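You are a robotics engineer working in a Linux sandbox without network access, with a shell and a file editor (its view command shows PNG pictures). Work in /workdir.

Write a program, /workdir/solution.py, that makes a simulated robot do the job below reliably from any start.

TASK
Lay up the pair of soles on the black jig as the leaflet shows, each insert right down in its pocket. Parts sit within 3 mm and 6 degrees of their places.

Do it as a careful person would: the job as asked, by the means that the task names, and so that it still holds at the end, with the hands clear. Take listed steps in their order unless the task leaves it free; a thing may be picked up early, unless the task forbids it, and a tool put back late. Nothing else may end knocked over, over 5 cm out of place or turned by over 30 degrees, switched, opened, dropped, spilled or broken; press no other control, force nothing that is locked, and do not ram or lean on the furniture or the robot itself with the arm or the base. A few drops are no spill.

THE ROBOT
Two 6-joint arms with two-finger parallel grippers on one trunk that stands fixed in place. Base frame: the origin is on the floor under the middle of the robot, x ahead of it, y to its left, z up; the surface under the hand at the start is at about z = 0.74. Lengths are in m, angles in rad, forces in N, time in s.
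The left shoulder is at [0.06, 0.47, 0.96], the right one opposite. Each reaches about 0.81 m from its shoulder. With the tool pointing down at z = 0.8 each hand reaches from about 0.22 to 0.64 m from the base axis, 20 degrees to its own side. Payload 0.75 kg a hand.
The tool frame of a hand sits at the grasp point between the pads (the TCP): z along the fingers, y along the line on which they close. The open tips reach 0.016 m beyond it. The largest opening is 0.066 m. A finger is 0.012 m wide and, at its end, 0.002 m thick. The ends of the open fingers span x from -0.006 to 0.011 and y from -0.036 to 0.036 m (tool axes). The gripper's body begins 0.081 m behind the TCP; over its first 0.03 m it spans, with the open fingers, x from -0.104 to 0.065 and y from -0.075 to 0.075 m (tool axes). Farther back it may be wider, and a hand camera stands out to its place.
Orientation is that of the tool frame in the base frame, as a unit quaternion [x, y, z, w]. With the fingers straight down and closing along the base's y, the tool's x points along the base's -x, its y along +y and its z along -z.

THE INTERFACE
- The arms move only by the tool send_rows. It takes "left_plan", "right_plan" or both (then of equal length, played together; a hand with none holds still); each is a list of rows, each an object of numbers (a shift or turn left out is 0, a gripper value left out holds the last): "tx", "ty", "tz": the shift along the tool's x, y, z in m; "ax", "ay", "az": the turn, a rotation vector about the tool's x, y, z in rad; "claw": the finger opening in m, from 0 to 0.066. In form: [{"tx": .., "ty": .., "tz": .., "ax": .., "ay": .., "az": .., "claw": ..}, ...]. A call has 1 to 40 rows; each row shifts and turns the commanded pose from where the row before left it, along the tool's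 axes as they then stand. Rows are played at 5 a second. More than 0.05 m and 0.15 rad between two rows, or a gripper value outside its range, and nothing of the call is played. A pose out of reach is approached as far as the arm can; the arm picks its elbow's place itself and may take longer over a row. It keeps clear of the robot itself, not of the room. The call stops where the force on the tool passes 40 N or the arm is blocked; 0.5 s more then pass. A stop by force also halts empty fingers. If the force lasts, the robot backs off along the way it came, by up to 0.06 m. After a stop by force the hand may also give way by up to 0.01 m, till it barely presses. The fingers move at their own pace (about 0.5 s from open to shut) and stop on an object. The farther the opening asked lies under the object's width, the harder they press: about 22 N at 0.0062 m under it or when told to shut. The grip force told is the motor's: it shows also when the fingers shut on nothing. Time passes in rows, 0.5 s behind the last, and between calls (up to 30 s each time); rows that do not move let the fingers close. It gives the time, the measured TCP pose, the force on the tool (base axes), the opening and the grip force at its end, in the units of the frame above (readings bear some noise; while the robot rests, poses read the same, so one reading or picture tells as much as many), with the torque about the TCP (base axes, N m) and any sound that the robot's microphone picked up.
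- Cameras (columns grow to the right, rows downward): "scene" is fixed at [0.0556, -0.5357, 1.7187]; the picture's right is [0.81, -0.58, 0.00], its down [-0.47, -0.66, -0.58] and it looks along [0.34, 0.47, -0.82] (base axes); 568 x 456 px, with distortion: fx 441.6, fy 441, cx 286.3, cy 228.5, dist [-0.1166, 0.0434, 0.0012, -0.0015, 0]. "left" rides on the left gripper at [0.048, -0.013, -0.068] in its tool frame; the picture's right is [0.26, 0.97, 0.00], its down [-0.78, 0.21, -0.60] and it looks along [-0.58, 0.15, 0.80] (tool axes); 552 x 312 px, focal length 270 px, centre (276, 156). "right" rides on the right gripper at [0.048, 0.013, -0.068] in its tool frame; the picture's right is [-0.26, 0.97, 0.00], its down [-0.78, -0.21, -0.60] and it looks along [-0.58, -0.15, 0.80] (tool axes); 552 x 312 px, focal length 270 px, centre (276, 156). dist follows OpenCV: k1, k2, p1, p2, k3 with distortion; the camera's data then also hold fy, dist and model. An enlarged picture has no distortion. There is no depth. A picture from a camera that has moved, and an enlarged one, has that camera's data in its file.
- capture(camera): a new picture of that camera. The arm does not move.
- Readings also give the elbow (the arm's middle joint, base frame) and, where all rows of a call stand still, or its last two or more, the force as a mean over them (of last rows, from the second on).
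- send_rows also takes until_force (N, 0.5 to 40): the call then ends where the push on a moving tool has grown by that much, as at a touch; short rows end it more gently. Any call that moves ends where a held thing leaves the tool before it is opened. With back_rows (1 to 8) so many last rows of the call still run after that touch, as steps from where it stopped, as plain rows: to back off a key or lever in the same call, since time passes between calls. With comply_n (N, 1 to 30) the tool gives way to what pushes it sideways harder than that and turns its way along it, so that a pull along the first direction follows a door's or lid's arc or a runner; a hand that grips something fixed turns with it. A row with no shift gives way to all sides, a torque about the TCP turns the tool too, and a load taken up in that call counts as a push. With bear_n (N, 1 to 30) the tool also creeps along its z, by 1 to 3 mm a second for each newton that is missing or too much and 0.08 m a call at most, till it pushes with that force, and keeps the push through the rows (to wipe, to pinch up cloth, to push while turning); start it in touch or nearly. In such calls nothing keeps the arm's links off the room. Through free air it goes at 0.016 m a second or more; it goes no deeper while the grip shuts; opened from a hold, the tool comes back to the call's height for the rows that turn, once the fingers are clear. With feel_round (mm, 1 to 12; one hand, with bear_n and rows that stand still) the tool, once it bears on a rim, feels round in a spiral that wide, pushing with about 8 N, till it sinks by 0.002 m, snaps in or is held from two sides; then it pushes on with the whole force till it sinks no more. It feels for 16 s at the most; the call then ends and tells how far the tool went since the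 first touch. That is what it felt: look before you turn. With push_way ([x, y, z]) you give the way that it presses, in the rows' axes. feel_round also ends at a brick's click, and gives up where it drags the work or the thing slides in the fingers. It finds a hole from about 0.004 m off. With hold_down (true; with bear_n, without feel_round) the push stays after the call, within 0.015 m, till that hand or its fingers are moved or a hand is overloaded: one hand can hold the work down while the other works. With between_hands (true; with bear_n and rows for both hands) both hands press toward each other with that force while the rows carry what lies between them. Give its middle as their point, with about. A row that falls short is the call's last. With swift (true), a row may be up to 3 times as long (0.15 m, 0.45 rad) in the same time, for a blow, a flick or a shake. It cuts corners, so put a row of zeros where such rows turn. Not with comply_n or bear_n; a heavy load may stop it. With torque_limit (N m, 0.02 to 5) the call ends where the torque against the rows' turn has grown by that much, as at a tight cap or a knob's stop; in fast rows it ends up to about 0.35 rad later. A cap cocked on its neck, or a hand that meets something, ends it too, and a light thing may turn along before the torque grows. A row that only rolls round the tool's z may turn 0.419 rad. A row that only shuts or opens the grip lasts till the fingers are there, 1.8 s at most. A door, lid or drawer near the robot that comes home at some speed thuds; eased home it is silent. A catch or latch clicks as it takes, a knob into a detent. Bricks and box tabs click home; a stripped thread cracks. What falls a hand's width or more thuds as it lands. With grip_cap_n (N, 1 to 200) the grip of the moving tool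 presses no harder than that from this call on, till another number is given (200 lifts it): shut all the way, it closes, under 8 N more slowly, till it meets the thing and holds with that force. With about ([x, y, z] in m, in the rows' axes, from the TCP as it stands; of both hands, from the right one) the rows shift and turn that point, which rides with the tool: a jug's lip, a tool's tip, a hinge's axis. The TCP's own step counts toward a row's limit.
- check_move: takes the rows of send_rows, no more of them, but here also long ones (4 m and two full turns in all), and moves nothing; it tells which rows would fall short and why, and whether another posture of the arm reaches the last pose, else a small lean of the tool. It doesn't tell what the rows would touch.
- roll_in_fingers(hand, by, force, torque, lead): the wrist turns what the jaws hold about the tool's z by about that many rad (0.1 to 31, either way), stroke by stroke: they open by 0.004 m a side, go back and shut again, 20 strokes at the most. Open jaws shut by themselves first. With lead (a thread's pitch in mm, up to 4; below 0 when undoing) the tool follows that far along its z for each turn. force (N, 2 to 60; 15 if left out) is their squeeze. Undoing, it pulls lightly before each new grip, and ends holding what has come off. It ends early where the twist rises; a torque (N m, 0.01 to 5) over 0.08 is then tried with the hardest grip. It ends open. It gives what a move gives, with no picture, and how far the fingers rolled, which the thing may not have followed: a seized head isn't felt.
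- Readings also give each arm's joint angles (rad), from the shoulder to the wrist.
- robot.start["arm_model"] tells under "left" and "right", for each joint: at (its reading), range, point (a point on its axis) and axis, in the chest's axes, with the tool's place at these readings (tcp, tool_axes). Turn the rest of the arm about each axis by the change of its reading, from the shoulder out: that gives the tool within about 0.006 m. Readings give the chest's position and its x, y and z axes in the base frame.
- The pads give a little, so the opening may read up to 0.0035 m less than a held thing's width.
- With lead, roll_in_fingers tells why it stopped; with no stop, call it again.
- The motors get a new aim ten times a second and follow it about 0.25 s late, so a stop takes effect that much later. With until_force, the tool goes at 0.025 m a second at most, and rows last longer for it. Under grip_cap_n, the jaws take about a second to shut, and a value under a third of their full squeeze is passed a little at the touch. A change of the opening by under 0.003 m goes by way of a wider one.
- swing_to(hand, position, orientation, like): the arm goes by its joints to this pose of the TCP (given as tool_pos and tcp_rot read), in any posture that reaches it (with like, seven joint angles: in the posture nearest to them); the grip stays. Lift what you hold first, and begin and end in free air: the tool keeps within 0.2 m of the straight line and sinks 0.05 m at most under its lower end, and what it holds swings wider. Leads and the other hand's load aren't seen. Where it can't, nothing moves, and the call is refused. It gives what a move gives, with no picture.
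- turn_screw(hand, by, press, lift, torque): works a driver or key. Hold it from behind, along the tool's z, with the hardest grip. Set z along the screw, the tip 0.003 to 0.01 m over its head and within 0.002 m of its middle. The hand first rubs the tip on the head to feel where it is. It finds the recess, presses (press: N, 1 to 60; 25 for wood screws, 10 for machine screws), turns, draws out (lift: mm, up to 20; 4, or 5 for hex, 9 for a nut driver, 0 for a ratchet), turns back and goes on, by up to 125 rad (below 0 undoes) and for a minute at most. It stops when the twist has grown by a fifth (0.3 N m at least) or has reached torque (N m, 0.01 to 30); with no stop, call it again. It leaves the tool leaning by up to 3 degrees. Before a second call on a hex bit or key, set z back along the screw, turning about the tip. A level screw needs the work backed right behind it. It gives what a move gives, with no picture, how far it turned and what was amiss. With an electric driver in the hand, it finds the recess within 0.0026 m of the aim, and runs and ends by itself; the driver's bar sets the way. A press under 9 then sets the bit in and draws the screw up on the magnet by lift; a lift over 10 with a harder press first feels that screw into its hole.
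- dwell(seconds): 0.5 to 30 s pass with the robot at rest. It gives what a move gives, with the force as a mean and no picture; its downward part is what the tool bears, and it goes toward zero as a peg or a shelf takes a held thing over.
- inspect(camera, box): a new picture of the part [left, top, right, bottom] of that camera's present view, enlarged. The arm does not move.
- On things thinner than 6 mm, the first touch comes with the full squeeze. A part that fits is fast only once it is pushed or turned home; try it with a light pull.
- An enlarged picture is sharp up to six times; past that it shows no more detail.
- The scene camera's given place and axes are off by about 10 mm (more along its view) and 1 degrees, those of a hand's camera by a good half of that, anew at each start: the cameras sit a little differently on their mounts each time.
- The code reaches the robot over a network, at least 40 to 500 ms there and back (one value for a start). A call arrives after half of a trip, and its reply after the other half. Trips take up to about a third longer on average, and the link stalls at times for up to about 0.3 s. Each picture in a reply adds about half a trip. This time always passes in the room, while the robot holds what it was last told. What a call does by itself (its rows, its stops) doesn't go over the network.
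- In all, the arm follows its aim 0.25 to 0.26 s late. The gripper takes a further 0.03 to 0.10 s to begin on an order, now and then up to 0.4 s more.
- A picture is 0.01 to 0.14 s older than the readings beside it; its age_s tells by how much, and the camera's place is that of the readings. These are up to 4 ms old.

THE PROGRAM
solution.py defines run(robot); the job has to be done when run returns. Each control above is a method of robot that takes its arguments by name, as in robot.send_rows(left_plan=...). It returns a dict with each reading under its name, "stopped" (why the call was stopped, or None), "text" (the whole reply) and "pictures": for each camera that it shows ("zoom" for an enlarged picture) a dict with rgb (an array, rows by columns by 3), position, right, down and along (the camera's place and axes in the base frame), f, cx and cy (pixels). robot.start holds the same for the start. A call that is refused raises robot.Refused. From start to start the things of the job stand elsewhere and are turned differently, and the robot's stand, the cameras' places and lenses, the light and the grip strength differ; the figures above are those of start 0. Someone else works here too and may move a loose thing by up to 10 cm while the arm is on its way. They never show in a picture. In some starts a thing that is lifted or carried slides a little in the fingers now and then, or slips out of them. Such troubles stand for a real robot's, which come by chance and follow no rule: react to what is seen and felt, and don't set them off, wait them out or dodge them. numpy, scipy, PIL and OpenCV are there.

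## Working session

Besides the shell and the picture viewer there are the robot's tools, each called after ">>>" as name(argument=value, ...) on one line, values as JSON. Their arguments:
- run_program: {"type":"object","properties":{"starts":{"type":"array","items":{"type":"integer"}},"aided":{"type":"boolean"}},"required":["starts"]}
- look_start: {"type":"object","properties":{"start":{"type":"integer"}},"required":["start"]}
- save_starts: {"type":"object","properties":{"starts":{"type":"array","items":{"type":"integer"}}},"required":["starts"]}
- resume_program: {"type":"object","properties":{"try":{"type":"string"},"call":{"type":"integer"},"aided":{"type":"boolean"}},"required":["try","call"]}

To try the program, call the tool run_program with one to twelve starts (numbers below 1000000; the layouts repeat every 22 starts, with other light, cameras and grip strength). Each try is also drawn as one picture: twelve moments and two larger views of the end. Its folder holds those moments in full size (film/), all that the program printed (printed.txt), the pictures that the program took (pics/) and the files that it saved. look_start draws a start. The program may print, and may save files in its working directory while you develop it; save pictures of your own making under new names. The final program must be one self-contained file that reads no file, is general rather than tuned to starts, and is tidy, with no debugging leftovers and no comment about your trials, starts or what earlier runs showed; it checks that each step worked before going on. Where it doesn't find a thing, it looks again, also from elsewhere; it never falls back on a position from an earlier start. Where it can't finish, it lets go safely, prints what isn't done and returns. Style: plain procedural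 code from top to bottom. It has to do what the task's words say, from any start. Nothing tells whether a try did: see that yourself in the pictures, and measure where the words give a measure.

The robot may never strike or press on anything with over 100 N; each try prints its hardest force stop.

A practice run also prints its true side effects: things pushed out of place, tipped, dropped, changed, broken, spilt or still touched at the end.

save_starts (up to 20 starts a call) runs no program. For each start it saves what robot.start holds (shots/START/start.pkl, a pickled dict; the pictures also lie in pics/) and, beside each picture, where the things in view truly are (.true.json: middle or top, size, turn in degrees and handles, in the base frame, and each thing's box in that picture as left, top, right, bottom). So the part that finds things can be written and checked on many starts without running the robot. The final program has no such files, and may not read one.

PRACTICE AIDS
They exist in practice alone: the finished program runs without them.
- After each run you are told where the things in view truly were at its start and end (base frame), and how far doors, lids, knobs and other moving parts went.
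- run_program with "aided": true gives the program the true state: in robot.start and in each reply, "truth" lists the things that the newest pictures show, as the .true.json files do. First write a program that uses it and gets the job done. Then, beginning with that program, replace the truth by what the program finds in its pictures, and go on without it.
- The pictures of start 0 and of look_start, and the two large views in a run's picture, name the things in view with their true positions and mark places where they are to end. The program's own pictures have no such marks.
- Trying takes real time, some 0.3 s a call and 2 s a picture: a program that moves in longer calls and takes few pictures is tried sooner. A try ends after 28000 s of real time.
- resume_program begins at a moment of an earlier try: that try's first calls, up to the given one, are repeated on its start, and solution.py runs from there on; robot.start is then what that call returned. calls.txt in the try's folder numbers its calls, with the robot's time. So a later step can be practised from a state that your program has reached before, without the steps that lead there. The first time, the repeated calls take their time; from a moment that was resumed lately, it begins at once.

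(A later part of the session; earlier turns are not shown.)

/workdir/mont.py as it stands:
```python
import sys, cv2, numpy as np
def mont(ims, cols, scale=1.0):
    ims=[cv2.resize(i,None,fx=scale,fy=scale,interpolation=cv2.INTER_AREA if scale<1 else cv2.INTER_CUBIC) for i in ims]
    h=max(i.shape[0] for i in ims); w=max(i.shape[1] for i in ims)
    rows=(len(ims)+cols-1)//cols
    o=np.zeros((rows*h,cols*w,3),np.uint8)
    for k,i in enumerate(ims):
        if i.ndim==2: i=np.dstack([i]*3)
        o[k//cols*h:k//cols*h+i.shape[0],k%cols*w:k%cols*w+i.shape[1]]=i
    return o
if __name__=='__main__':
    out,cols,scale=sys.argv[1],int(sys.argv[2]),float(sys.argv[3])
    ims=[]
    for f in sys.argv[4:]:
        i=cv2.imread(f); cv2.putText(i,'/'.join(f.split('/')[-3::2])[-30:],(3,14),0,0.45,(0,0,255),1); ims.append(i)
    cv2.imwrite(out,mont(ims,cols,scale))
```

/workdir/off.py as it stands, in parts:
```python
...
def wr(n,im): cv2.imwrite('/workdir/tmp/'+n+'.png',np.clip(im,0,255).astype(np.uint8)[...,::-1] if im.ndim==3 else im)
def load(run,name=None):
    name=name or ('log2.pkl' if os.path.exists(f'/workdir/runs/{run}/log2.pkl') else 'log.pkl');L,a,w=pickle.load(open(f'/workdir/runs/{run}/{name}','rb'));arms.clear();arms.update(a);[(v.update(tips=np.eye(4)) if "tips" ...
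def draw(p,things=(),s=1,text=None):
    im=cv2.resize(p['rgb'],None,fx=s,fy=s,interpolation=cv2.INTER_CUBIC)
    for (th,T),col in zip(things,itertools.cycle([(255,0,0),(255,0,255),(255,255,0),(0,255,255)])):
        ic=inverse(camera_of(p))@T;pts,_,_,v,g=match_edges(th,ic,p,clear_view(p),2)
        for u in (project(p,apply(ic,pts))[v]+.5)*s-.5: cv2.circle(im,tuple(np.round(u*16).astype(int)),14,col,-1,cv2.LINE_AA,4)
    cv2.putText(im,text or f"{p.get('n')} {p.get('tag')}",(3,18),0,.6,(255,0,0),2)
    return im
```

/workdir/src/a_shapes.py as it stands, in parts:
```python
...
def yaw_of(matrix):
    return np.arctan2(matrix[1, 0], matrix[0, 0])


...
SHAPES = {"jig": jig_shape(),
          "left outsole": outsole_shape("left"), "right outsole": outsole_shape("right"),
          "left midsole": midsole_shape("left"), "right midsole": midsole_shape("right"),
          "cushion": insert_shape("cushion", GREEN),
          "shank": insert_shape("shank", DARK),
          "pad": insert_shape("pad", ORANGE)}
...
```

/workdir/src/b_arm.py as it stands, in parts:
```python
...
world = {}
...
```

```bash
cd /workdir; cat runs/021_start0/notes.txt | cut -c1-220 | head -250; cat src/x8.py; cat off.py
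```

```text
520.8 CHECKPOINT 286 right cushion
520.8 plan cushion right cost 0.0 take 0.0 lean 0.52 True [ 0.4019 -0.1127  0.7669] -0.01
523.4   look cushion 1 fit 1.00 seen 1.00 wider 0.07 [ 0.2568  1.0706  1.661   0.     -0.     -0.    ] z 0.7417
525.9   look cushion 2 fit 1.00 seen 2.00 wider 0.20 [ 0.2841  1.1302 -3.3979  0.     -0.      0.    ] z 0.7383
533.9   gripped [-0.6393 -1.4286 -2.2796] [-2.1603 -0.021  -2.1942] width 32.5 of 34.0
539.1   held fit 0.97 seen 0.69 wider 0.18 [-1.271   1.794   0.1565 -0.     -0.     -0.    ]
541.7   held fit 0.97 seen 0.71 wider 0.17 [-0.0117  0.1724  0.1332  0.     -0.     -0.    ]
541.7   seat fit 0.95 seen 0.32 [-0.3834  0.8247  0.0002  0.      0.     -0.8974]
546.1   over [ 0.4987 -0.0108 12.4671  0.5102 -0.6508  1.1577]
547.5   in [ 1.128   0.3348  8.5842 -0.208  -5.2196  2.722 ] depth 7.5
548.7   in [ 1.9483  0.7929  8.4186  3.1417 -7.9937  5.5786] depth 7.5
559.6   pressed [ 0.1561  0.789  -0.0552] [-4.8, -6.3, 11.0]
564.8   seat fit 1.00 seen 0.44 [ 0.3225  0.3713  0.0001  0.      0.     -5.6404]
564.8   seat fit 1.00 seen 0.34 [-0.0079  0.1064 -0.     -0.     -0.     -2.5031]
564.8   CHECK cushion right near True out -0.1 at [13.4866 10.3486] mean -0.9 proud -0.1 {'centre': [0.402, -0.11, 0.773], 'yaw': 18.0, 'tilt': 0, 'foot_top_z': [0.767, 0.779]}
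564.8 CHECKPOINT 317 left cushion
564.8 plan cushion left cost 0.0 take 0.0 lean 0.42 True [0.4032 0.0134 0.7669] -0.01
571.8   look cushion 1 fit 1.00 seen 1.00 wider -0.03 [-0.9893  1.1875 -0.9743 -0.      0.     -0.    ] z 0.7390
574.4   look cushion 2 fit 1.00 seen 2.00 wider 0.03 [-0.1356 -0.2168 -0.8496 -0.      0.     -0.    ] z 0.7382
582.6   gripped [ 0.4803  1.2621 -0.9355] [ 1.0535  1.4474 -0.8475] width 31.9 of 34.0
588.1   held fit 1.00 seen 0.67 wider 0.14 [ 0.6663 -0.1316  0.0953  0.      0.      0.    ]
590.8   held fit 1.00 seen 0.69 wider 0.06 [ 0.0191 -0.059   0.0445  0.     -0.      0.    ]
590.8   seat fit 0.28 seen 0.59 [-1.6146 -0.762   0.0001  0.      0.      1.0381]
595.3   over [-0.8038 -1.5265 14.4517 -7.5225 -3.2977 -0.8212]
599.4   held fit 1.00 seen 0.69 wider 0.06 [ 0.0113 -0.0126  0.041   0.     -0.     -0.    ]
599.4   seat fit 0.28 seen 0.59 [-1.7034 -0.8359  0.0001  0.      0.      0.2803]
605.0   over [ -1.4265  -2.5231  14.4803 -12.2097  -7.2348  -8.1642]
609.1   held fit 1.00 seen 0.67 wider 0.06 [-0.0086  0.0236  0.0396  0.     -0.      0.    ]
609.1   seat fit 0.29 seen 0.59 [-1.7048 -0.9426  0.0001  0.      0.      0.2925]
613.7   over [-0.8678 -0.8419 14.7134 -0.9    -7.5787 -3.6051]
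617.7   held fit 1.00 seen 0.69 wider 0.07 [-0.0017 -0.0337  0.0457  0.     -0.      0.    ]
617.7   seat fit 0.30 seen 0.59 [-1.5883 -1.1441  0.0001  0.      0.      0.3578]
622.1   over [ -1.125   -1.067   14.6325 -11.0695  -5.3557  -3.7825]
626.2   held fit 1.00 seen 0.67 wider 0.05 [ 0.0229  0.0321  0.0351  0.     -0.      0.    ]
626.2   seat fit 0.23 seen 0.56 [ 2.6684 -1.0129 -0.      0.     -0.     -1.3621]
630.5   over [-0.6399 -1.4288 14.4901 -1.3347 -7.5782 -1.6408]
634.6   held fit 1.00 seen 0.69 wider 0.04 [ 0.0143 -0.0211  0.0272  0.     -0.     -0.    ]
634.6   seat fit 0.24 seen 0.56 [ 2.6033 -1.2539 -0.      0.     -0.     -0.3517]
639.0   over [  0.5627  -1.5114  15.3111 -11.9042  -5.144    0.2305]
640.6   in [  2.6208  -2.215   12.9093 -14.6887 -16.875    1.2306] depth 6.3
641.8   in [  4.9496  -2.6201  11.1971 -18.3111 -22.3886  -1.7883] depth 6.3
652.9   pressed [ 2.0997 -2.4185  5.2439] [-3.9, 1.4, 17.8]
658.3   seat fit 0.46 seen 0.44 [ 1.8992 -0.074   0.      0.      0.     -4.7455]
658.3   seat fit 0.65 seen 0.39 [ 1.8017  0.312   0.     -0.      0.     -1.3661]
658.3   CHECK cushion left near True out 1.9 at [17.  0.] mean -0.7 proud 5.2 {'centre': [0.406, 0.014, 0.778], 'yaw': -144.0, 'tilt': 12, 'foot_top_z': [0.767, 0.789]}
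665.2   pressed [ 1.1091 -0.7888  0.4494] [-2.8, 4.7, 10.3]
666.4     dragged [-0.0446  0.1274 -0.0991] of [-3.4998  0.041   0.    ] [-6.1, 10.0, 7.6]
667.6     dragged [-0.2068  0.3426 -0.1231] of [-3.4998  0.041   0.    ] [-0.4, 4.0, 7.7]
668.8     dragged [-0.2789  0.8083 -0.1915] of [-3.4998  0.041   0.    ] [3.5, -3.7, 7.2]
670.0     dragged [-1.1482  1.4332 -0.1947] of [-3.4998  0.041   0.    ] [-0.1, 3.1, 6.8]
671.0     dragged [-2.4902  2.7161 -0.4159] of [-3.4998  0.041   0.    ] [5.2, -2.9, 5.4]
672.0     dragged [-3.1127  3.1194 -0.6309] of [-3.4998  0.041   0.    ] [5.9, -3.6, 5.9]
673.0     dragged [-5.065   4.0038 -0.5118] of [-3.4998  0.041   0.    ] [3.9, -0.7, 6.6]
682.9   pressed [ 0.4452 -0.5792  3.9972] [-11.6, 16.6, 19.8]
688.3   seat fit 0.60 seen 0.44 [-0.6616 -0.6451  0.0002  0.      0.     -2.2304]
688.3   seat fit 0.72 seen 0.41 [-0.0784  0.6526  0.0002 -0.      0.      2.145 ]
688.3   CHECK cushion left near True out 0.4 at [ 13.4866 -10.3486] mean -0.6 proud 4.0 {'centre': [0.404, 0.014, 0.778], 'yaw': -143.0, 'tilt': 11, 'foot_top_z': [0.767, 0.788]}
696.4   pressed [ 1.4567 -2.0303  2.1982] [-2.6, 0.1, 15.3]
697.6     dragged [-0.023  -0.0142  0.1834] of [-2.7487  2.1667  0.    ] [-3.2, 6.7, 13.3]
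698.8     dragged [-0.24    0.2249  0.1665] of [-2.7487  2.1667  0.    ] [-3.0, 5.2, 11.7]
700.0     dragged [-0.6138  0.5351  0.247 ] of [-2.7487  2.1667  0.    ] [1.4, -1.4, 10.1]
701.3     dragged [-1.6189  1.6272  0.0915] of [-2.7487  2.1667  0.    ] [1.1, 2.9, 10.2]
702.5     dragged [-3.5356  3.4112 -0.5334] of [-2.7487  2.1667  0.    ] [0.4, 1.7, 10.1]
712.4   pressed [ 3.0546 -1.611   4.4651] [-1.4, -0.3, 15.2]
717.8   seat fit 0.62 seen 0.44 [-0.3167 -1.285   0.0002  0.      0.     -0.4923]
717.8   seat fit 0.72 seen 0.42 [-0.0875  0.6329  0.0002 -0.      0.      4.6731]
717.8   CHECK cushion left near True out -0.1 at [16.8541  2.2189] mean -0.6 proud 4.5 {'centre': [0.404, 0.014, 0.777], 'yaw': -143.0, 'tilt': 11, 'foot_top_z': [0.767, 0.787]}
725.1   pressed [ 1.6716 -1.5724  0.6202] [1.6, -3.2, 11.3]
726.3     dragged [ 0.0332  0.0164 -0.1003] of [-3.4757 -0.4115  0.    ] [0.0, 1.6, 8.3]
727.5     dragged [-0.0554  0.2777 -0.0403] of [-3.4757 -0.4115  0.    ] [5.2, -7.9, 8.8]
728.7     dragged [-0.3401  0.5923 -0.02  ] of [-3.4757 -0.4115  0.    ] [0.4, 1.2, 8.4]
729.9     dragged [-0.7564  0.8404  0.0984] of [-3.4757 -0.4115  0.    ] [4.7, -3.7, 7.5]
731.2     dragged [-1.6724  1.2438 -0.0285] of [-3.4757 -0.4115  0.    ] [4.1, -4.4, 8.4]
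732.2     dragged [-1.9847  1.5992 -0.2909] of [-3.4757 -0.4115  0.    ] [4.7, -0.3, 8.2]
733.3     dragged [-3.922   2.5485 -0.4914] of [-3.4757 -0.4115  0.    ] [3.5, -1.3, 7.4]
742.0   pressed [ 1.346  -1.1898  1.3366] [0.0, -1.0, 8.0]
747.1   seat fit 0.77 seen 0.45 [-1.2122 -3.1009  0.0003  0.      0.     -3.5556]
747.1   seat fit 0.94 seen 0.43 [-0.2041  0.5529  0.0002  0.      0.      2.4331]
747.1   CHECK cushion left near True out -0.1 at [ 4.3998 16.4205] mean -0.9 proud 1.3 {'centre': [0.402, 0.012, 0.774], 'yaw': -141.0, 'tilt': 3, 'foot_top_z': [0.767, 0.781]}
747.1 CHECKPOINT 445 right shank
747.1 plan shank right cost 0.0 take 0.0 lean 0.42 True [ 0.4635 -0.1181  0.7694] -0.02
757.4   look shank 1 fit 1.00 seen 1.00 wider -0.23 [ 1.338  -0.1769 -2.031   0.     -5.5474  2.406 ] z 0.7380
760.1   look shank 2 fit 1.00 seen 1.96 wider -0.20 [-0.1185  0.1346  0.9217 -0.     -4.7094  0.9142] z 0.7389
767.9   gripped [-1.0181  1.9373 -0.069 ] [-1.3068  2.1349 -0.4744] width 15.2 of 16.0
777.5   held fit 0.86 seen 0.60 wider 0.07 [-0.347  -1.9703  0.1774  0.      0.9254  3.8348]
780.2   held fit 1.00 seen 0.60 wider 0.14 [-0.0758 -0.1297  0.1869 -0.     -0.1938 -0.1494]
780.2   seat fit 1.00 seen 0.55 [-0.083  -0.2015 -0.0002 -0.     -0.      0.1258]
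784.5   over [-0.3166  0.0425  7.5319  0.6119  1.4995 -4.6178]
786.0   in [ 0.3758 -0.1199  4.6684 -2.6662 -0.6774  0.6233] depth 3.7
795.9   pressed [1.1589 0.1825 0.4133] [-2.3, -2.2, 12.3]
801.0   seat fit 1.00 seen 0.62 [ 0.2627  0.6892 -0.0002 -0.     -0.      5.7765]
801.0   seat fit 1.00 seen 0.50 [ 0.0355 -0.1192 -0.0002 -0.     -0.     -1.3605]
801.0   CHECK shank right near True out 0.1 at [4.1826 7.9997] mean 0.0 proud 0.4 {'centre': [0.463, -0.117, 0.773], 'yaw': -1.0, 'tilt': 0, 'foot_top_z': [0.77, 0.776]}
801.0 CHECKPOINT 476 left shank
801.0 plan shank left cost 0.0 take 0.0 lean 0.42 True [0.4642 0.0156 0.7694] -0.01
809.4   look shank 1 fit 1.00 seen 1.00 wider 0.27 [  1.2707   1.9391   0.2117   0.0054 -35.7688  30.3692] z 0.7402
811.8   look shank 2 fit 1.00 seen 2.00 wider 0.41 [ -0.3361  -0.7768  -2.4515  -0.      41.6457 -12.303 ] z 0.7378
819.6   gripped [-1.0798  1.5301  0.4348] [-0.6822  1.7213  0.4336] width 15.2 of 16.0
826.5   held fit 0.81 seen 0.56 wider 0.08 [-0.0463  0.118   0.0409 -0.     -0.7641 -3.821 ]
829.2   held fit 1.00 seen 0.54 wider 0.26 [-0.1418  0.1992  0.1337 -0.     -1.1842  0.1122]
829.2   seat fit 0.61 seen 0.78 [ 0.8783 -1.6742  0.0004 -0.      0.     -4.3665]
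833.7   over [-0.1357 -0.0627  9.7915 -6.1059  0.6804  1.4253]
835.2   in [-0.207  -0.5041  7.0682  1.78   -7.241   0.7423] depth 2.6
836.4   in [  0.3215  -0.9213   6.9015   1.1717 -10.9873   2.5502] depth 2.6
847.5   pressed [ 1.5674 -1.8175  3.5349] [-9.3, 10.8, 16.3]
853.0   seat fit 0.98 seen 0.66 [-0.6319  1.3903 -0.0005  0.     -0.      4.0225]
853.0   seat fit 0.99 seen 0.58 [-0.1589 -0.0741 -0.0004  0.     -0.      1.3491]
853.0   CHECK shank left near True out 0.2 at [10.524  -7.9997] mean 0.0 proud 3.5 {'centre': [0.463, 0.017, 0.773], 'yaw': 0.0, 'tilt': 0, 'foot_top_z': [0.77, 0.776]}
860.0   pressed [ 0.8256 -1.6878  0.62  ] [-0.9, 0.4, 3.7]
861.2     dragged [-0.1669  2.1792 -2.2196] of [ 0.0507  3.4996 -0.    ] [-1.4, 3.1, 2.5]
862.4     dragged [-0.3055  5.2575 -2.9627] of [ 0.0507  3.4996 -0.    ] [-6.2, 9.3, 1.9]
870.9   pressed [ 1.5858 -2.1243  0.9547] [1.2, -3.1, 7.4]
876.3   seat fit 0.99 seen 0.65 [ 0.2814  0.1012 -0.0004  0.     -0.     -0.2335]
876.3   seat fit 1.00 seen 0.59 [-0.4401  0.0618 -0.0003  0.     -0.      0.2675]
876.3   CHECK shank left near True out 0.3 at [13.4653 -7.9996] mean 0.1 proud 1.0 {'centre': [0.463, 0.017, 0.773], 'yaw': 0.0, 'tilt': 0, 'foot_top_z': [0.77, 0.776]}
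876.3 CHECKPOINT 525 right pad
876.3 plan pad right cost 0.0 take 0.0 lean 0.42 True [ 0.5324 -0.1114  0.7634] -0.01
887.7   look pad 1 fit 1.00 seen 0.79 wider 0.03 [ 1.5385 -0.4658  0.3111  0.     -0.     48.1445] z 0.7403
890.4   look pad 2 fit 1.00 seen 1.79 wider 0.16 [-0.1311 -0.1115 -1.2096 -0.     -0.     -1.4115] z 0.7391
898.9   gripped [-1.0317 -0.1115 -0.3265] [-0.8965  0.3019 -0.4195] width 44.6 of 46.0
909.4   held fit 1.00 seen 0.73 wider 0.07 [-0.4041  0.1259  0.0803 -0.     -0.     -0.2778]
912.1   held fit 1.00 seen 0.75 wider 0.11 [-0.1256  0.1315  0.0835 -0.     -0.     -6.9257]
912.1   seat fit 0.98 seen 0.77 [-0.2794  0.1102  0.      0.     -0.      0.0222]
916.4   over [-1.269   0.3476 11.9817 -2.8505  7.1711 -0.2302]
920.2   held fit 1.00 seen 0.75 wider 0.10 [-0.0026 -0.0123  0.0331 -0.     -0.      2.5339]
920.2   seat fit 0.96 seen 0.77 [-0.0288  0.067   0.      0.     -0.      0.0294]
924.4   over [-0.6252  0.8773 12.052   3.5969 -7.5257 -3.1063]
928.2   held fit 1.00 seen 0.75 wider 0.10 [ 0.0062  0.014   0.0516 -0.     -0.     -3.3475]
928.2   seat fit 0.98 seen 0.79 [ 0.1825 -0.0473 -0.0001  0.     -0.      0.1577]
932.5   over [-0.6783 -0.9989 10.1019 -2.8222 -1.0522 -3.796 ]
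936.3   held fit 1.00 seen 0.75 wider 0.07 [ 0.0179 -0.0175  0.0267 -0.     -0.      1.2919]
936.3   seat fit 0.97 seen 0.75 [-0.04   -0.0582 -0.0001  0.     -0.     -0.1278]
940.6   over [-0.9206  0.7758 11.0324  4.1415 -3.6079  3.1572]
944.7   held fit 1.00 seen 0.73 wider 0.08 [-0.0205 -0.0765 -0.0117 -0.     -0.      4.8957]
944.7   seat fit 0.96 seen 0.77 [-0.0436 -0.0737  0.0001  0.     -0.     -0.2387]
949.1   over [-0.5508  0.6335 11.0246  5.6259 -5.6333  0.3543]
950.5   in [ 0.2085  1.1155  7.8647  6.1739 -9.8318  6.2901] depth 4.6
951.7   in [  0.7223   3.3043   6.1017   9.7593 -16.4383   6.817 ] depth 4.6
961.8   pressed [1.288  0.9182 0.4875] [-1.5, -1.8, 10.1]
967.0   seat fit 0.95 seen 0.66 [ 0.2618  0.526   0.0005  0.     -0.      3.3058]
967.0   seat fit 0.98 seen 0.54 [-0.2327 -0.5018  0.     -0.     -0.     -3.0546]
967.0   CHECK pad right near True out 0.1 at [16.5868 16.4236] mean -0.7 proud 0.5 {'centre': [0.533, -0.109, 0.768], 'yaw': 180.0, 'tilt': 0, 'foot_top_z': [0.764, 0.773]}
967.0 CHECKPOINT 581 left pad
967.0 plan pad right cost 0.7 take 0.0 lean 0.52 True [0.5327 0.0076 0.7634] -0.01
972.6   look pad 1 fit 1.00 seen 1.00 wider -0.01 [ 0.6182 -1.0572  1.232   0.      0.     71.2228] z 0.7412
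975.0   look pad 2 fit 1.00 seen 2.00 wider 0.33 [-0.3764  0.829  -2.7419  0.      0.      0.8905] z 0.7385
983.0   gripped [-0.5938 -0.6214 -0.0629] [-0.4067 -0.8401 -0.1786] width 47.7 of 48.8
992.0   held fit 1.00 seen 0.81 wider 0.25 [-0.9614  0.148   0.2509 -0.     -0.      4.38  ]
994.4   held fit 1.00 seen 0.81 wider 0.18 [  0.0083   0.1625   0.2216  -0.      -0.     -13.3178]
994.4   seat fit 0.97 seen 0.56 [ 0.2168  0.7438 -0.      0.     -0.      0.7584]
998.7   over [ 0.5271  0.3977 12.8377  1.0867 -6.5694  2.3078]
1000.4   in [  2.184    0.7347   7.11     6.5245 -12.1615   0.9028] depth 4.5
1001.5   in [  3.06     1.5169   6.8497  12.7052 -12.8672   2.2417] depth 4.5
1013.5   pressed [2.3397 1.9508 5.6859] [-1.4, -1.0, 12.1]
1018.9   seat fit 0.83 seen 0.55 [ 1.0312  1.1274  0.0003  0.     -0.      3.6016]
1018.9   seat fit 0.90 seen 0.58 [-0.2996 -0.1814  0.0001 -0.     -0.     -0.1903]
1018.9   CHECK pad left near True out 5.3 at [17.9989 -4.1836] mean -0.3 proud 5.7 {'centre': [0.537, 0.012, 0.774], 'yaw': 21.0, 'tilt': 20, 'foot_top_z': [0.763, 0.785]}
1027.0   pressed [1.7236 4.3407 9.8634] [-4.7, -6.0, 3.6]
1028.2     dragged [-1.2649  1.1016 -0.6946] of [-5.4998  0.0462 -0.    ] [3.9, 3.8, 1.4]
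1029.4     dragged [-4.69    1.2913 -2.118 ] of [-5.4998  0.0462 -0.    ] [5.9, 6.6, 0.3]
1030.6     dragged [-8.6937  0.9317 -4.1654] of [-5.4998  0.0462 -0.    ] [-8.9, -10.4, 0.1]
1039.8   pressed [1.6299 2.8685 6.3757] [-2.5, -2.9, 5.2]
1044.9   seat fit 0.79 seen 0.54 [ 0.0548  0.0949  0.0003  0.     -0.      0.7629]
1044.9   seat fit 0.90 seen 0.58 [ 0.2086 -0.1211  0.0001  0.     -0.     -0.0941]
1044.9   CHECK pad left near True out 5.2 at [17.9989 -4.1836] mean -0.0 proud 6.4 {'centre': [0.537, 0.012, 0.774], 'yaw': 21.0, 'tilt': 20, 'foot_top_z': [0.763, 0.785]}
1053.2   pressed [1.6831 3.6736 6.225 ] [-0.6, -1.3, 4.3]
1054.5     dragged [-2.3394  0.8202 -2.868 ] of [-5.4999  0.0274 -0.    ] [1.7, 1.8, 0.3]
1063.8   pressed [1.7893 0.8116 5.6946] [7.2, 9.9, 4.4]
1068.7   seat fit 0.79 seen 0.55 [-0.0653  0.5177  0.0003  0.     -0.      0.1116]
1068.7   seat fit 0.87 seen 0.59 [ 0.0107 -0.1734  0.0002 -0.     -0.     -1.2301]
1068.7   CHECK pad left near True out 5.6 at [17.9989 -4.1836] mean -0.1 proud 5.7 {'centre': [0.537, 0.013, 0.774], 'yaw': 22.0, 'tilt': 20, 'foot_top_z': [0.763, 0.785]}
1077.0   pressed [2.2127 2.0248 2.9055] [3.2, 2.8, 5.3]
1078.2     dragged [-0.1084 -0.072  -0.1763] of [-5.4999  0.0237 -0.    ] [0.5, 0.1, 3.0]
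1079.4     dragged [-1.6324 -0.8311 -0.1659] of [-5.4999  0.0237 -0.    ] [-8.4, -11.2, 4.9]
1080.7     dragged [-2.3221 -1.6255 -0.1719] of [-5.4999  0.0237 -0.    ] [-0.4, -1.9, 3.6]
1082.0     dragged [-4.558  -2.585  -0.3494] of [-5.4999  0.0237 -0.    ] [3.2, 1.0, 4.2]
1083.2     dragged [-4.7102 -2.7877 -0.6604] of [-5.4999  0.0237 -0.    ] [15.4, 14.5, 3.4]
1084.4     dragged [-7.9545 -4.0167 -1.4946] of [-5.4999  0.0237 -0.    ] [-4.3, -8.3, 3.7]
1093.8   pressed [1.4479 1.4768 6.1935] [12.5, 12.9, 2.7]
1098.8   seat fit 0.81 seen 0.54 [-0.1577  0.2045  0.0003  0.     -0.      1.994 ]
1098.8   seat fit 0.91 seen 0.59 [-0.2744  0.066   0.0001  0.     -0.      0.1782]
1098.8   CHECK pad left near True out 3.9 at [ 17.9985 -10.137 ] mean -0.4 proud 6.2 {'centre': [0.535, 0.012, 0.773], 'yaw': 15.0, 'tilt': 17, 'foot_top_z': [0.763, 0.784]}
1106.7   pressed [0.6763 0.7151 6.6855] [-11.2, -11.7, 1.5]
1107.9     dragged [-0.4762  2.3131  2.9809] of [-5.3584  0.241  -0.    ] [-7.0, -8.3, 2.6]
1109.1     dragged [-3.5461  4.3005  2.3542] of [-5.3584  0.241  -0.    ] [-1.7, -1.5, 1.6]
1110.3     dragged [-6.532   3.9157  1.4657] of [-5.3584  0.241  -0.    ] [-9.3, -10.4, 1.4]
1119.6   pressed [2.0713 2.1162 6.3946] [-14.3, -15.6, 6.2]
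1124.6   seat fit 0.84 seen 0.54 [ 0.0646  0.0281  0.0003  0.     -0.     -0.1031]
1124.6   seat fit 0.93 seen 0.59 [-0.0664 -0.192   0.0001 -0.     -0.     -0.4064]
1124.6   CHECK pad left near True out 3.5 at [ 17.9985 -10.137 ] mean -0.5 proud 6.4 {'centre': [0.534, 0.012, 0.773], 'yaw': 15.0, 'tilt': 16, 'foot_top_z': [0.763, 0.783]}
1132.7   pressed [2.7267 2.9229 8.8826] [2.5, 2.2, 3.3]
1133.9     dragged [-3.1401 -0.3374 -0.9592] of [-5.0088  0.2144 -0.    ] [-15.8, -18.0, 2.5]
1135.1     dragged [-5.3291  1.2389 -1.0838] of [-5.0088  0.2144 -0.    ] [-3.5, -4.7, 1.6]
1144.4   pressed [2.6974 2.9202 6.756 ] [1.8, 1.7, 4.2]
1149.6   seat fit 0.85 seen 0.54 [ 0.2271  0.3064  0.0003  0.     -0.      0.0765]
1149.6   seat fit 0.94 seen 0.58 [-0.4082 -0.2138  0.      0.     -0.      0.0853]
1149.6   CHECK pad left near True out 3.6 at [ 17.9985 -10.137 ] mean -0.5 proud 6.8 {'centre': [0.534, 0.012, 0.773], 'yaw': 15.0, 'tilt': 16, 'foot_top_z': [0.763, 0.783]}
1157.8   pressed [2.214  3.1172 9.4353] [-3.0, -3.9, 2.7]
1159.0     dragged [-1.7524  0.2968 -1.109 ] of [-5.105   0.2211 -0.    ] [-3.9, -4.3, 1.9]
1160.2     dragged [-4.4399  0.526  -2.387 ] of [-5.105   0.2211 -0.    ] [-4.6, -4.8, 1.7]
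1161.4     dragged [-6.7425  0.8021 -4.5969] of [-5.105   0.2211 -0.    ] [3.9, 4.3, -0.1]
1163.2   look pad 2 fit 0.97 seen 1.44 wider 0.19 [  2.5485   2.0029   0.8884  -0.       0.     268.9851] z 0.7643
1163.2 plan pad left cost 6.4 take 5.5 lean 0.61 True [0.5332 0.0098 0.7634] 3.14
1177.8   look pad 1 fit 0.98 seen 0.88 wider -0.01 [-0.1264  0.4626  2.1633  0.      0.     -2.0131] z 0.7665
1180.4   look pad 2 fit 0.98 seen 1.88 wider -0.03 [ 0.1004  0.0433 -0.4033  0.      0.      1.1335] z 0.7660
1195.3   gripped [ 0.341  -0.0317  0.9821] [4.8017 3.2117 5.1375] width 30.2 of 48.7
1195.3   NOT HELD 0.0302
1198.5 plan pad left cost 5.0 take 4.4 lean 0.52 True [0.5332 0.0098 0.7634] 3.14
1208.3   look pad 1 fit 0.92 seen 0.79 wider -0.08 [  -1.0208    2.3531    0.2739    0.        0.     -115.4797] z 0.7663
1210.9   look pad 2 fit 0.95 seen 1.79 wider 0.00 [-0.0632  0.4116 -0.8057  0.      0.      5.8288] z 0.7655
1226.1   gripped [ 1.2421 -2.7124  1.8694] [8.86   3.704  7.0185] width 28.5 of 48.7
1226.1   NOT HELD 0.0285
1229.3 plan pad right cost 5.2 take 4.3 lean 0.61 True [0.5332 0.0098 0.7634] -0.0
1243.5   look pad 1 fit 1.00 seen 1.00 wider -0.05 [  -1.1377   -0.4231    0.5286    0.       -0.     -156.625 ] z 0.7660
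1246.0   look pad 2 fit 0.97 seen 2.00 wider -0.02 [ 0.325   0.3852 -0.0631  0.     -0.     -5.9105] z 0.7660
1246.0   moved [  -0.7565   -0.0934    0.4655    0.        0.     -162.5355]
1246.0 plan pad left cost 3.2 take 2.5 lean 0.70 True [0.5332 0.0098 0.7634] -0.0
1253.6   look pad 1 fit 0.97 seen 0.83 wider 0.03 [-0.19   -0.0945  0.5803 -0.     -0.     17.9679] z 0.7666
1256.4   look pad 2 fit 0.99 seen 1.85 wider 0.08 [-0.0371 -0.1919 -0.4074 -0.     -0.     -4.3617] z 0.7662
1267.0   gripped [-0.8297  0.045   1.4575] [-0.5879 -0.8693  1.1472] width 44.8 of 46.0
1271.0   held fit 0.92 seen 0.77 wider 0.57 [ 1.5099 -1.1597  0.4565 -0.     -0.     11.1159]
1273.6   held fit 0.92 seen 0.75 wider 0.45 [-0.1767  0.2464  0.3426 -0.     -0.     -7.2585]
1273.6   seat fit 0.96 seen 0.62 [-0.1859 -0.9953 -0.0002  0.      0.      7.3531]
1279.2   over [ 0.42    0.2399 10.2644 -2.9184  1.4921 -0.0059]
1280.6   in [-1.1929 -1.4677  4.0281 -0.5368 -4.0746 -7.9423] depth 2.5
1281.8   in [-0.7938 -1.8026  3.9591 -0.63   -6.5563 -7.9948] depth 2.5
1291.8   pressed [0.5543 0.3932 0.7732] [-12.9, 17.3, 10.3]
1297.5   seat fit 0.97 seen 0.58 [-0.4738  0.4829 -0.0002  0.      0.      0.4803]
1297.5   seat fit 0.93 seen 0.54 [ 0.2711 -0.0733 -0.0002  0.      0.      1.7903]
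1297.5   CHECK pad left near True out -0.0 at [  7.7141 -22.8336] mean -0.6 proud 0.8 {'centre': [0.532, 0.011, 0.768], 'yaw': -1.0, 'tilt': 0, 'foot_top_z': [0.764, 0.773]}
RESUME = '/workdir/runs/017_start0/state286.pkl'
SPOIL = {("cushion","right"):(2.5,0,0),("cushion","left"):(-1.5,2,0),("shank","right"):(0,2.5,0),("shank","left"):(-2.5,0,0),("pad","right"):(0,-2.5,0),("pad","left"):(1.5,1,0.06)}
_restore = restore
def restore(robot, path):
    _restore(robot, path)
    for (kind, foot), part in world["laid"].items():
        if kind.endswith("sole"): part["pose"] = flat(part["pose"], JIG_TOP + OUTSOLE_FLOOR * (kind == "midsole"))
import pickle,glob,sys,os
import numpy as np
np.set_printoptions(precision=4, suppress=True, linewidth=200)
for _f in sorted(glob.glob('/workdir/src/[a-h]_*.py')):
    if 'dev' not in _f: exec(compile(open(_f).read(),_f,'exec'))
from mont import mont
def note(*a): print(*a)
def wr(n,im): cv2.imwrite('/workdir/tmp/'+n+'.png',np.clip(im,0,255).astype(np.uint8)[...,::-1] if im.ndim==3 else im)
def load(run,name=None):
    name=name or ('log2.pkl' if os.path.exists(f'/workdir/runs/{run}/log2.pkl') else 'log.pkl');L,a,w=pickle.load(open(f'/workdir/runs/{run}/{name}','rb'));arms.clear();arms.update(a);[(v.update(tips=np.eye(4)) if "tips" not in v else 0) for v in arms.values()];world.clear();world.update(w);return L
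def draw(p,things=(),s=1,text=None):
    im=cv2.resize(p['rgb'],None,fx=s,fy=s,interpolation=cv2.INTER_CUBIC)
    for (th,T),col in zip(things,itertools.cycle([(255,0,0),(255,0,255),(255,255,0),(0,255,255)])):
        ic=inverse(camera_of(p))@T;pts,_,_,v,g=match_edges(th,ic,p,clear_view(p),2)
        for u in (project(p,apply(ic,pts))[v]+.5)*s-.5: cv2.circle(im,tuple(np.round(u*16).astype(int)),14,col,-1,cv2.LINE_AA,4)
    cv2.putText(im,text or f"{p.get('n')} {p.get('tag')}",(3,18),0,.6,(255,0,0),2)
    return im
```

View /workdir/start0/pics/000_scene.png

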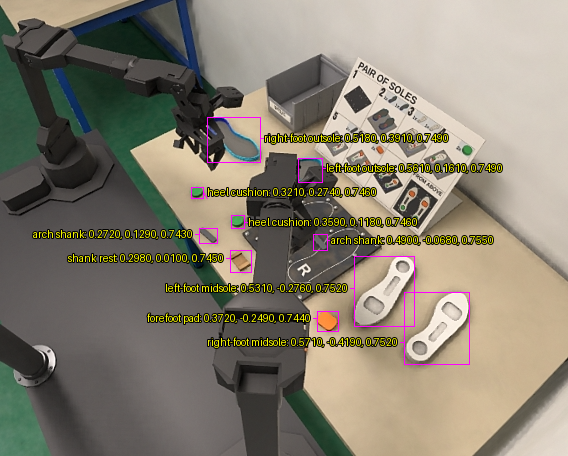

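```bash
cd /workdir && cat > t19.py <<'EOF'
from off import *
L=load('021_start0')
P=[p for p in L if p['tag'] in('insert','check')]
for i,p in enumerate(P): print(i,p['n'],p['tag'],p['hand'],p['load'] and p['load']['name'])
for t in P[5]['truth']: print(t)
for k,v in world['laid'].items(): print(k,v['pose'][:3,3],yaw_of(v['pose']))
print(world['jig'][:3,3],yaw_of(world['jig']))
for p in P[4:6]:
    print([ (q['name'],q['pose'][:3,3]) for q in p['parts'] if q['name']=='left midsole'])
ims=[]
for p in P[4:6]+P[11:13]:
    q=[q for q in p['parts'] if q['name']=='left midsole'][0]
    ims.append(draw(p,[(SHAPES['left midsole'],q['pose'])],s=1.6))
wr('a',np.vstack([np.hstack(ims[:2]),np.hstack(ims[2:])]))
EOF
python t19.py
```

```text
0 299 insert right cushion
1 301 insert right cushion
2 315 check right None
3 317 check right None
4 331 insert left cushion
5 333 insert left cushion
6 339 insert left cushion
7 346 insert left cushion
8 352 insert left cushion
9 358 insert left cushion
10 364 insert left cushion
11 379 check left None
12 381 check left None
13 401 check left None
14 403 check left None
15 422 check left None
16 424 check left None
17 443 check left None
18 445 check left None
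19 459 insert right shank
20 461 insert right shank
21 474 check right None
22 476 check right None
23 490 insert left shank
24 492 insert left shank
25 507 check left None
26 509 check left None
27 523 check left None
28 525 check left None
29 539 insert right pad
30 541 insert right pad
31 547 insert right pad
32 553 insert right pad
33 559 insert right pad
34 565 insert right pad
35 579 check right None
36 581 check right None
37 594 insert right pad
38 596 insert right pad
39 611 check right None
40 613 check right None
41 630 check right None
42 632 check right None
43 647 check right None
44 649 check right None
45 669 check right None
46 671 check right None
47 688 check right None
48 690 check right None
49 706 check right None
50 708 check right None
51 767 insert left pad
52 769 insert left pad
53 784 check left None
54 786 check left None
{'name': 'left-foot outsole', 'centre': [0.481, 0.012, 0.761], 'size': [0.228, 0.081, 0.019], 'yaw': 0.0, 'tilt': 0, 'foot_top_z': [0.752, 0.771]}
{'name': 'left-foot midsole', 'centre': [0.49, 0.013, 0.778], 'size': [0.221, 0.074, 0.023], 'yaw': 0.0, 'tilt': 4, 'foot_top_z': [0.762, 0.793]}
{'name': 'heel cushion', 'centre': [0.411, 0.015, 0.817], 'size': [0.034, 0.034, 0.012], 'yaw': -128.0, 'tilt': 0, 'foot_top_z': [0.811, 0.823]}
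{'name': 'arch shank', 'centre': [0.348, -0.321, 0.743], 'size': [0.06, 0.016, 0.006], 'yaw': -179.0, 'tilt': 0, 'foot_top_z': [0.74, 0.746]}
{'name': 'forefoot pad', 'centre': [0.372, -0.249, 0.744], 'size': [0.036, 0.046, 0.009], 'yaw': -166.0, 'tilt': 0, 'foot_top_z': [0.74, 0.749]}
{'name': 'right-foot outsole', 'centre': [0.482, -0.11, 0.761], 'size': [0.228, 0.081, 0.019], 'yaw': 0.0, 'tilt': 0, 'foot_top_z': [0.752, 0.771]}
{'name': 'right-foot midsole', 'centre': [0.481, -0.11, 0.768], 'size': [0.221, 0.074, 0.023], 'yaw': -1.0, 'tilt': 0, 'foot_top_z': [0.756, 0.779]}
{'name': 'heel cushion', 'centre': [0.402, -0.11, 0.773], 'size': [0.034, 0.034, 0.012], 'yaw': 18.0, 'tilt': 0, 'foot_top_z': [0.767, 0.779]}
{'name': 'arch shank', 'centre': [0.272, 0.129, 0.743], 'size': [0.06, 0.016, 0.006], 'yaw': 101.0, 'tilt': 0, 'foot_top_z': [0.74, 0.746]}
{'name': 'shank rest', 'centre': [0.298, 0.01, 0.745], 'size': [0.052, 0.032, 0.01], 'yaw': -90.0, 'tilt': 0, 'foot_top_z': [0.74, 0.75]}
{'name': 'shank rest', 'centre': [0.298, -0.11, 0.745], 'size': [0.052, 0.032, 0.01], 'yaw': -90.0, 'tilt': 0, 'foot_top_z': [0.74, 0.75]}
{'name': 'leaflet', 'centre': [0.802, 0.003, 0.873], 'size': [0.42, 0.193, 0.265], 'yaw': -87.0, 'tilt': 0, 'foot_top_z': [0.74, 1.005]}
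('outsole', 'right') [ 0.4827 -0.1111  0.752 ] -0.008441282692616993
('outsole', 'left') [0.4822 0.0094 0.752 ] -0.01642523699200416
('midsole', 'right') [ 0.4821 -0.1099  0.7559] -0.012296849757895146
('midsole', 'left') [0.4827 0.008  0.7559] 0.006084337864994589
('cushion', 'right') [ 0.4015 -0.1118  0.7669] -0.007891864137502327
('cushion', 'left') [0.4032 0.0134 0.7669] -0.011729419992077435
('shank', 'right') [ 0.4634 -0.1183  0.7694] -0.016806919373554975
('shank', 'left') [0.4651 0.0139 0.7694] -0.01448916719668571
('pad', 'right') [ 0.5322 -0.1114  0.7634] -0.012548100830457003
('pad', 'left') [0.533  0.0088 0.7634] 0.003813777227862698
[ 0.482  -0.0515  0.74  ] -0.006951321777600445
[('left midsole', array([0.4834, 0.0101, 0.7559]))]
[('left midsole', array([0.4834, 0.0101, 0.7559]))]
```

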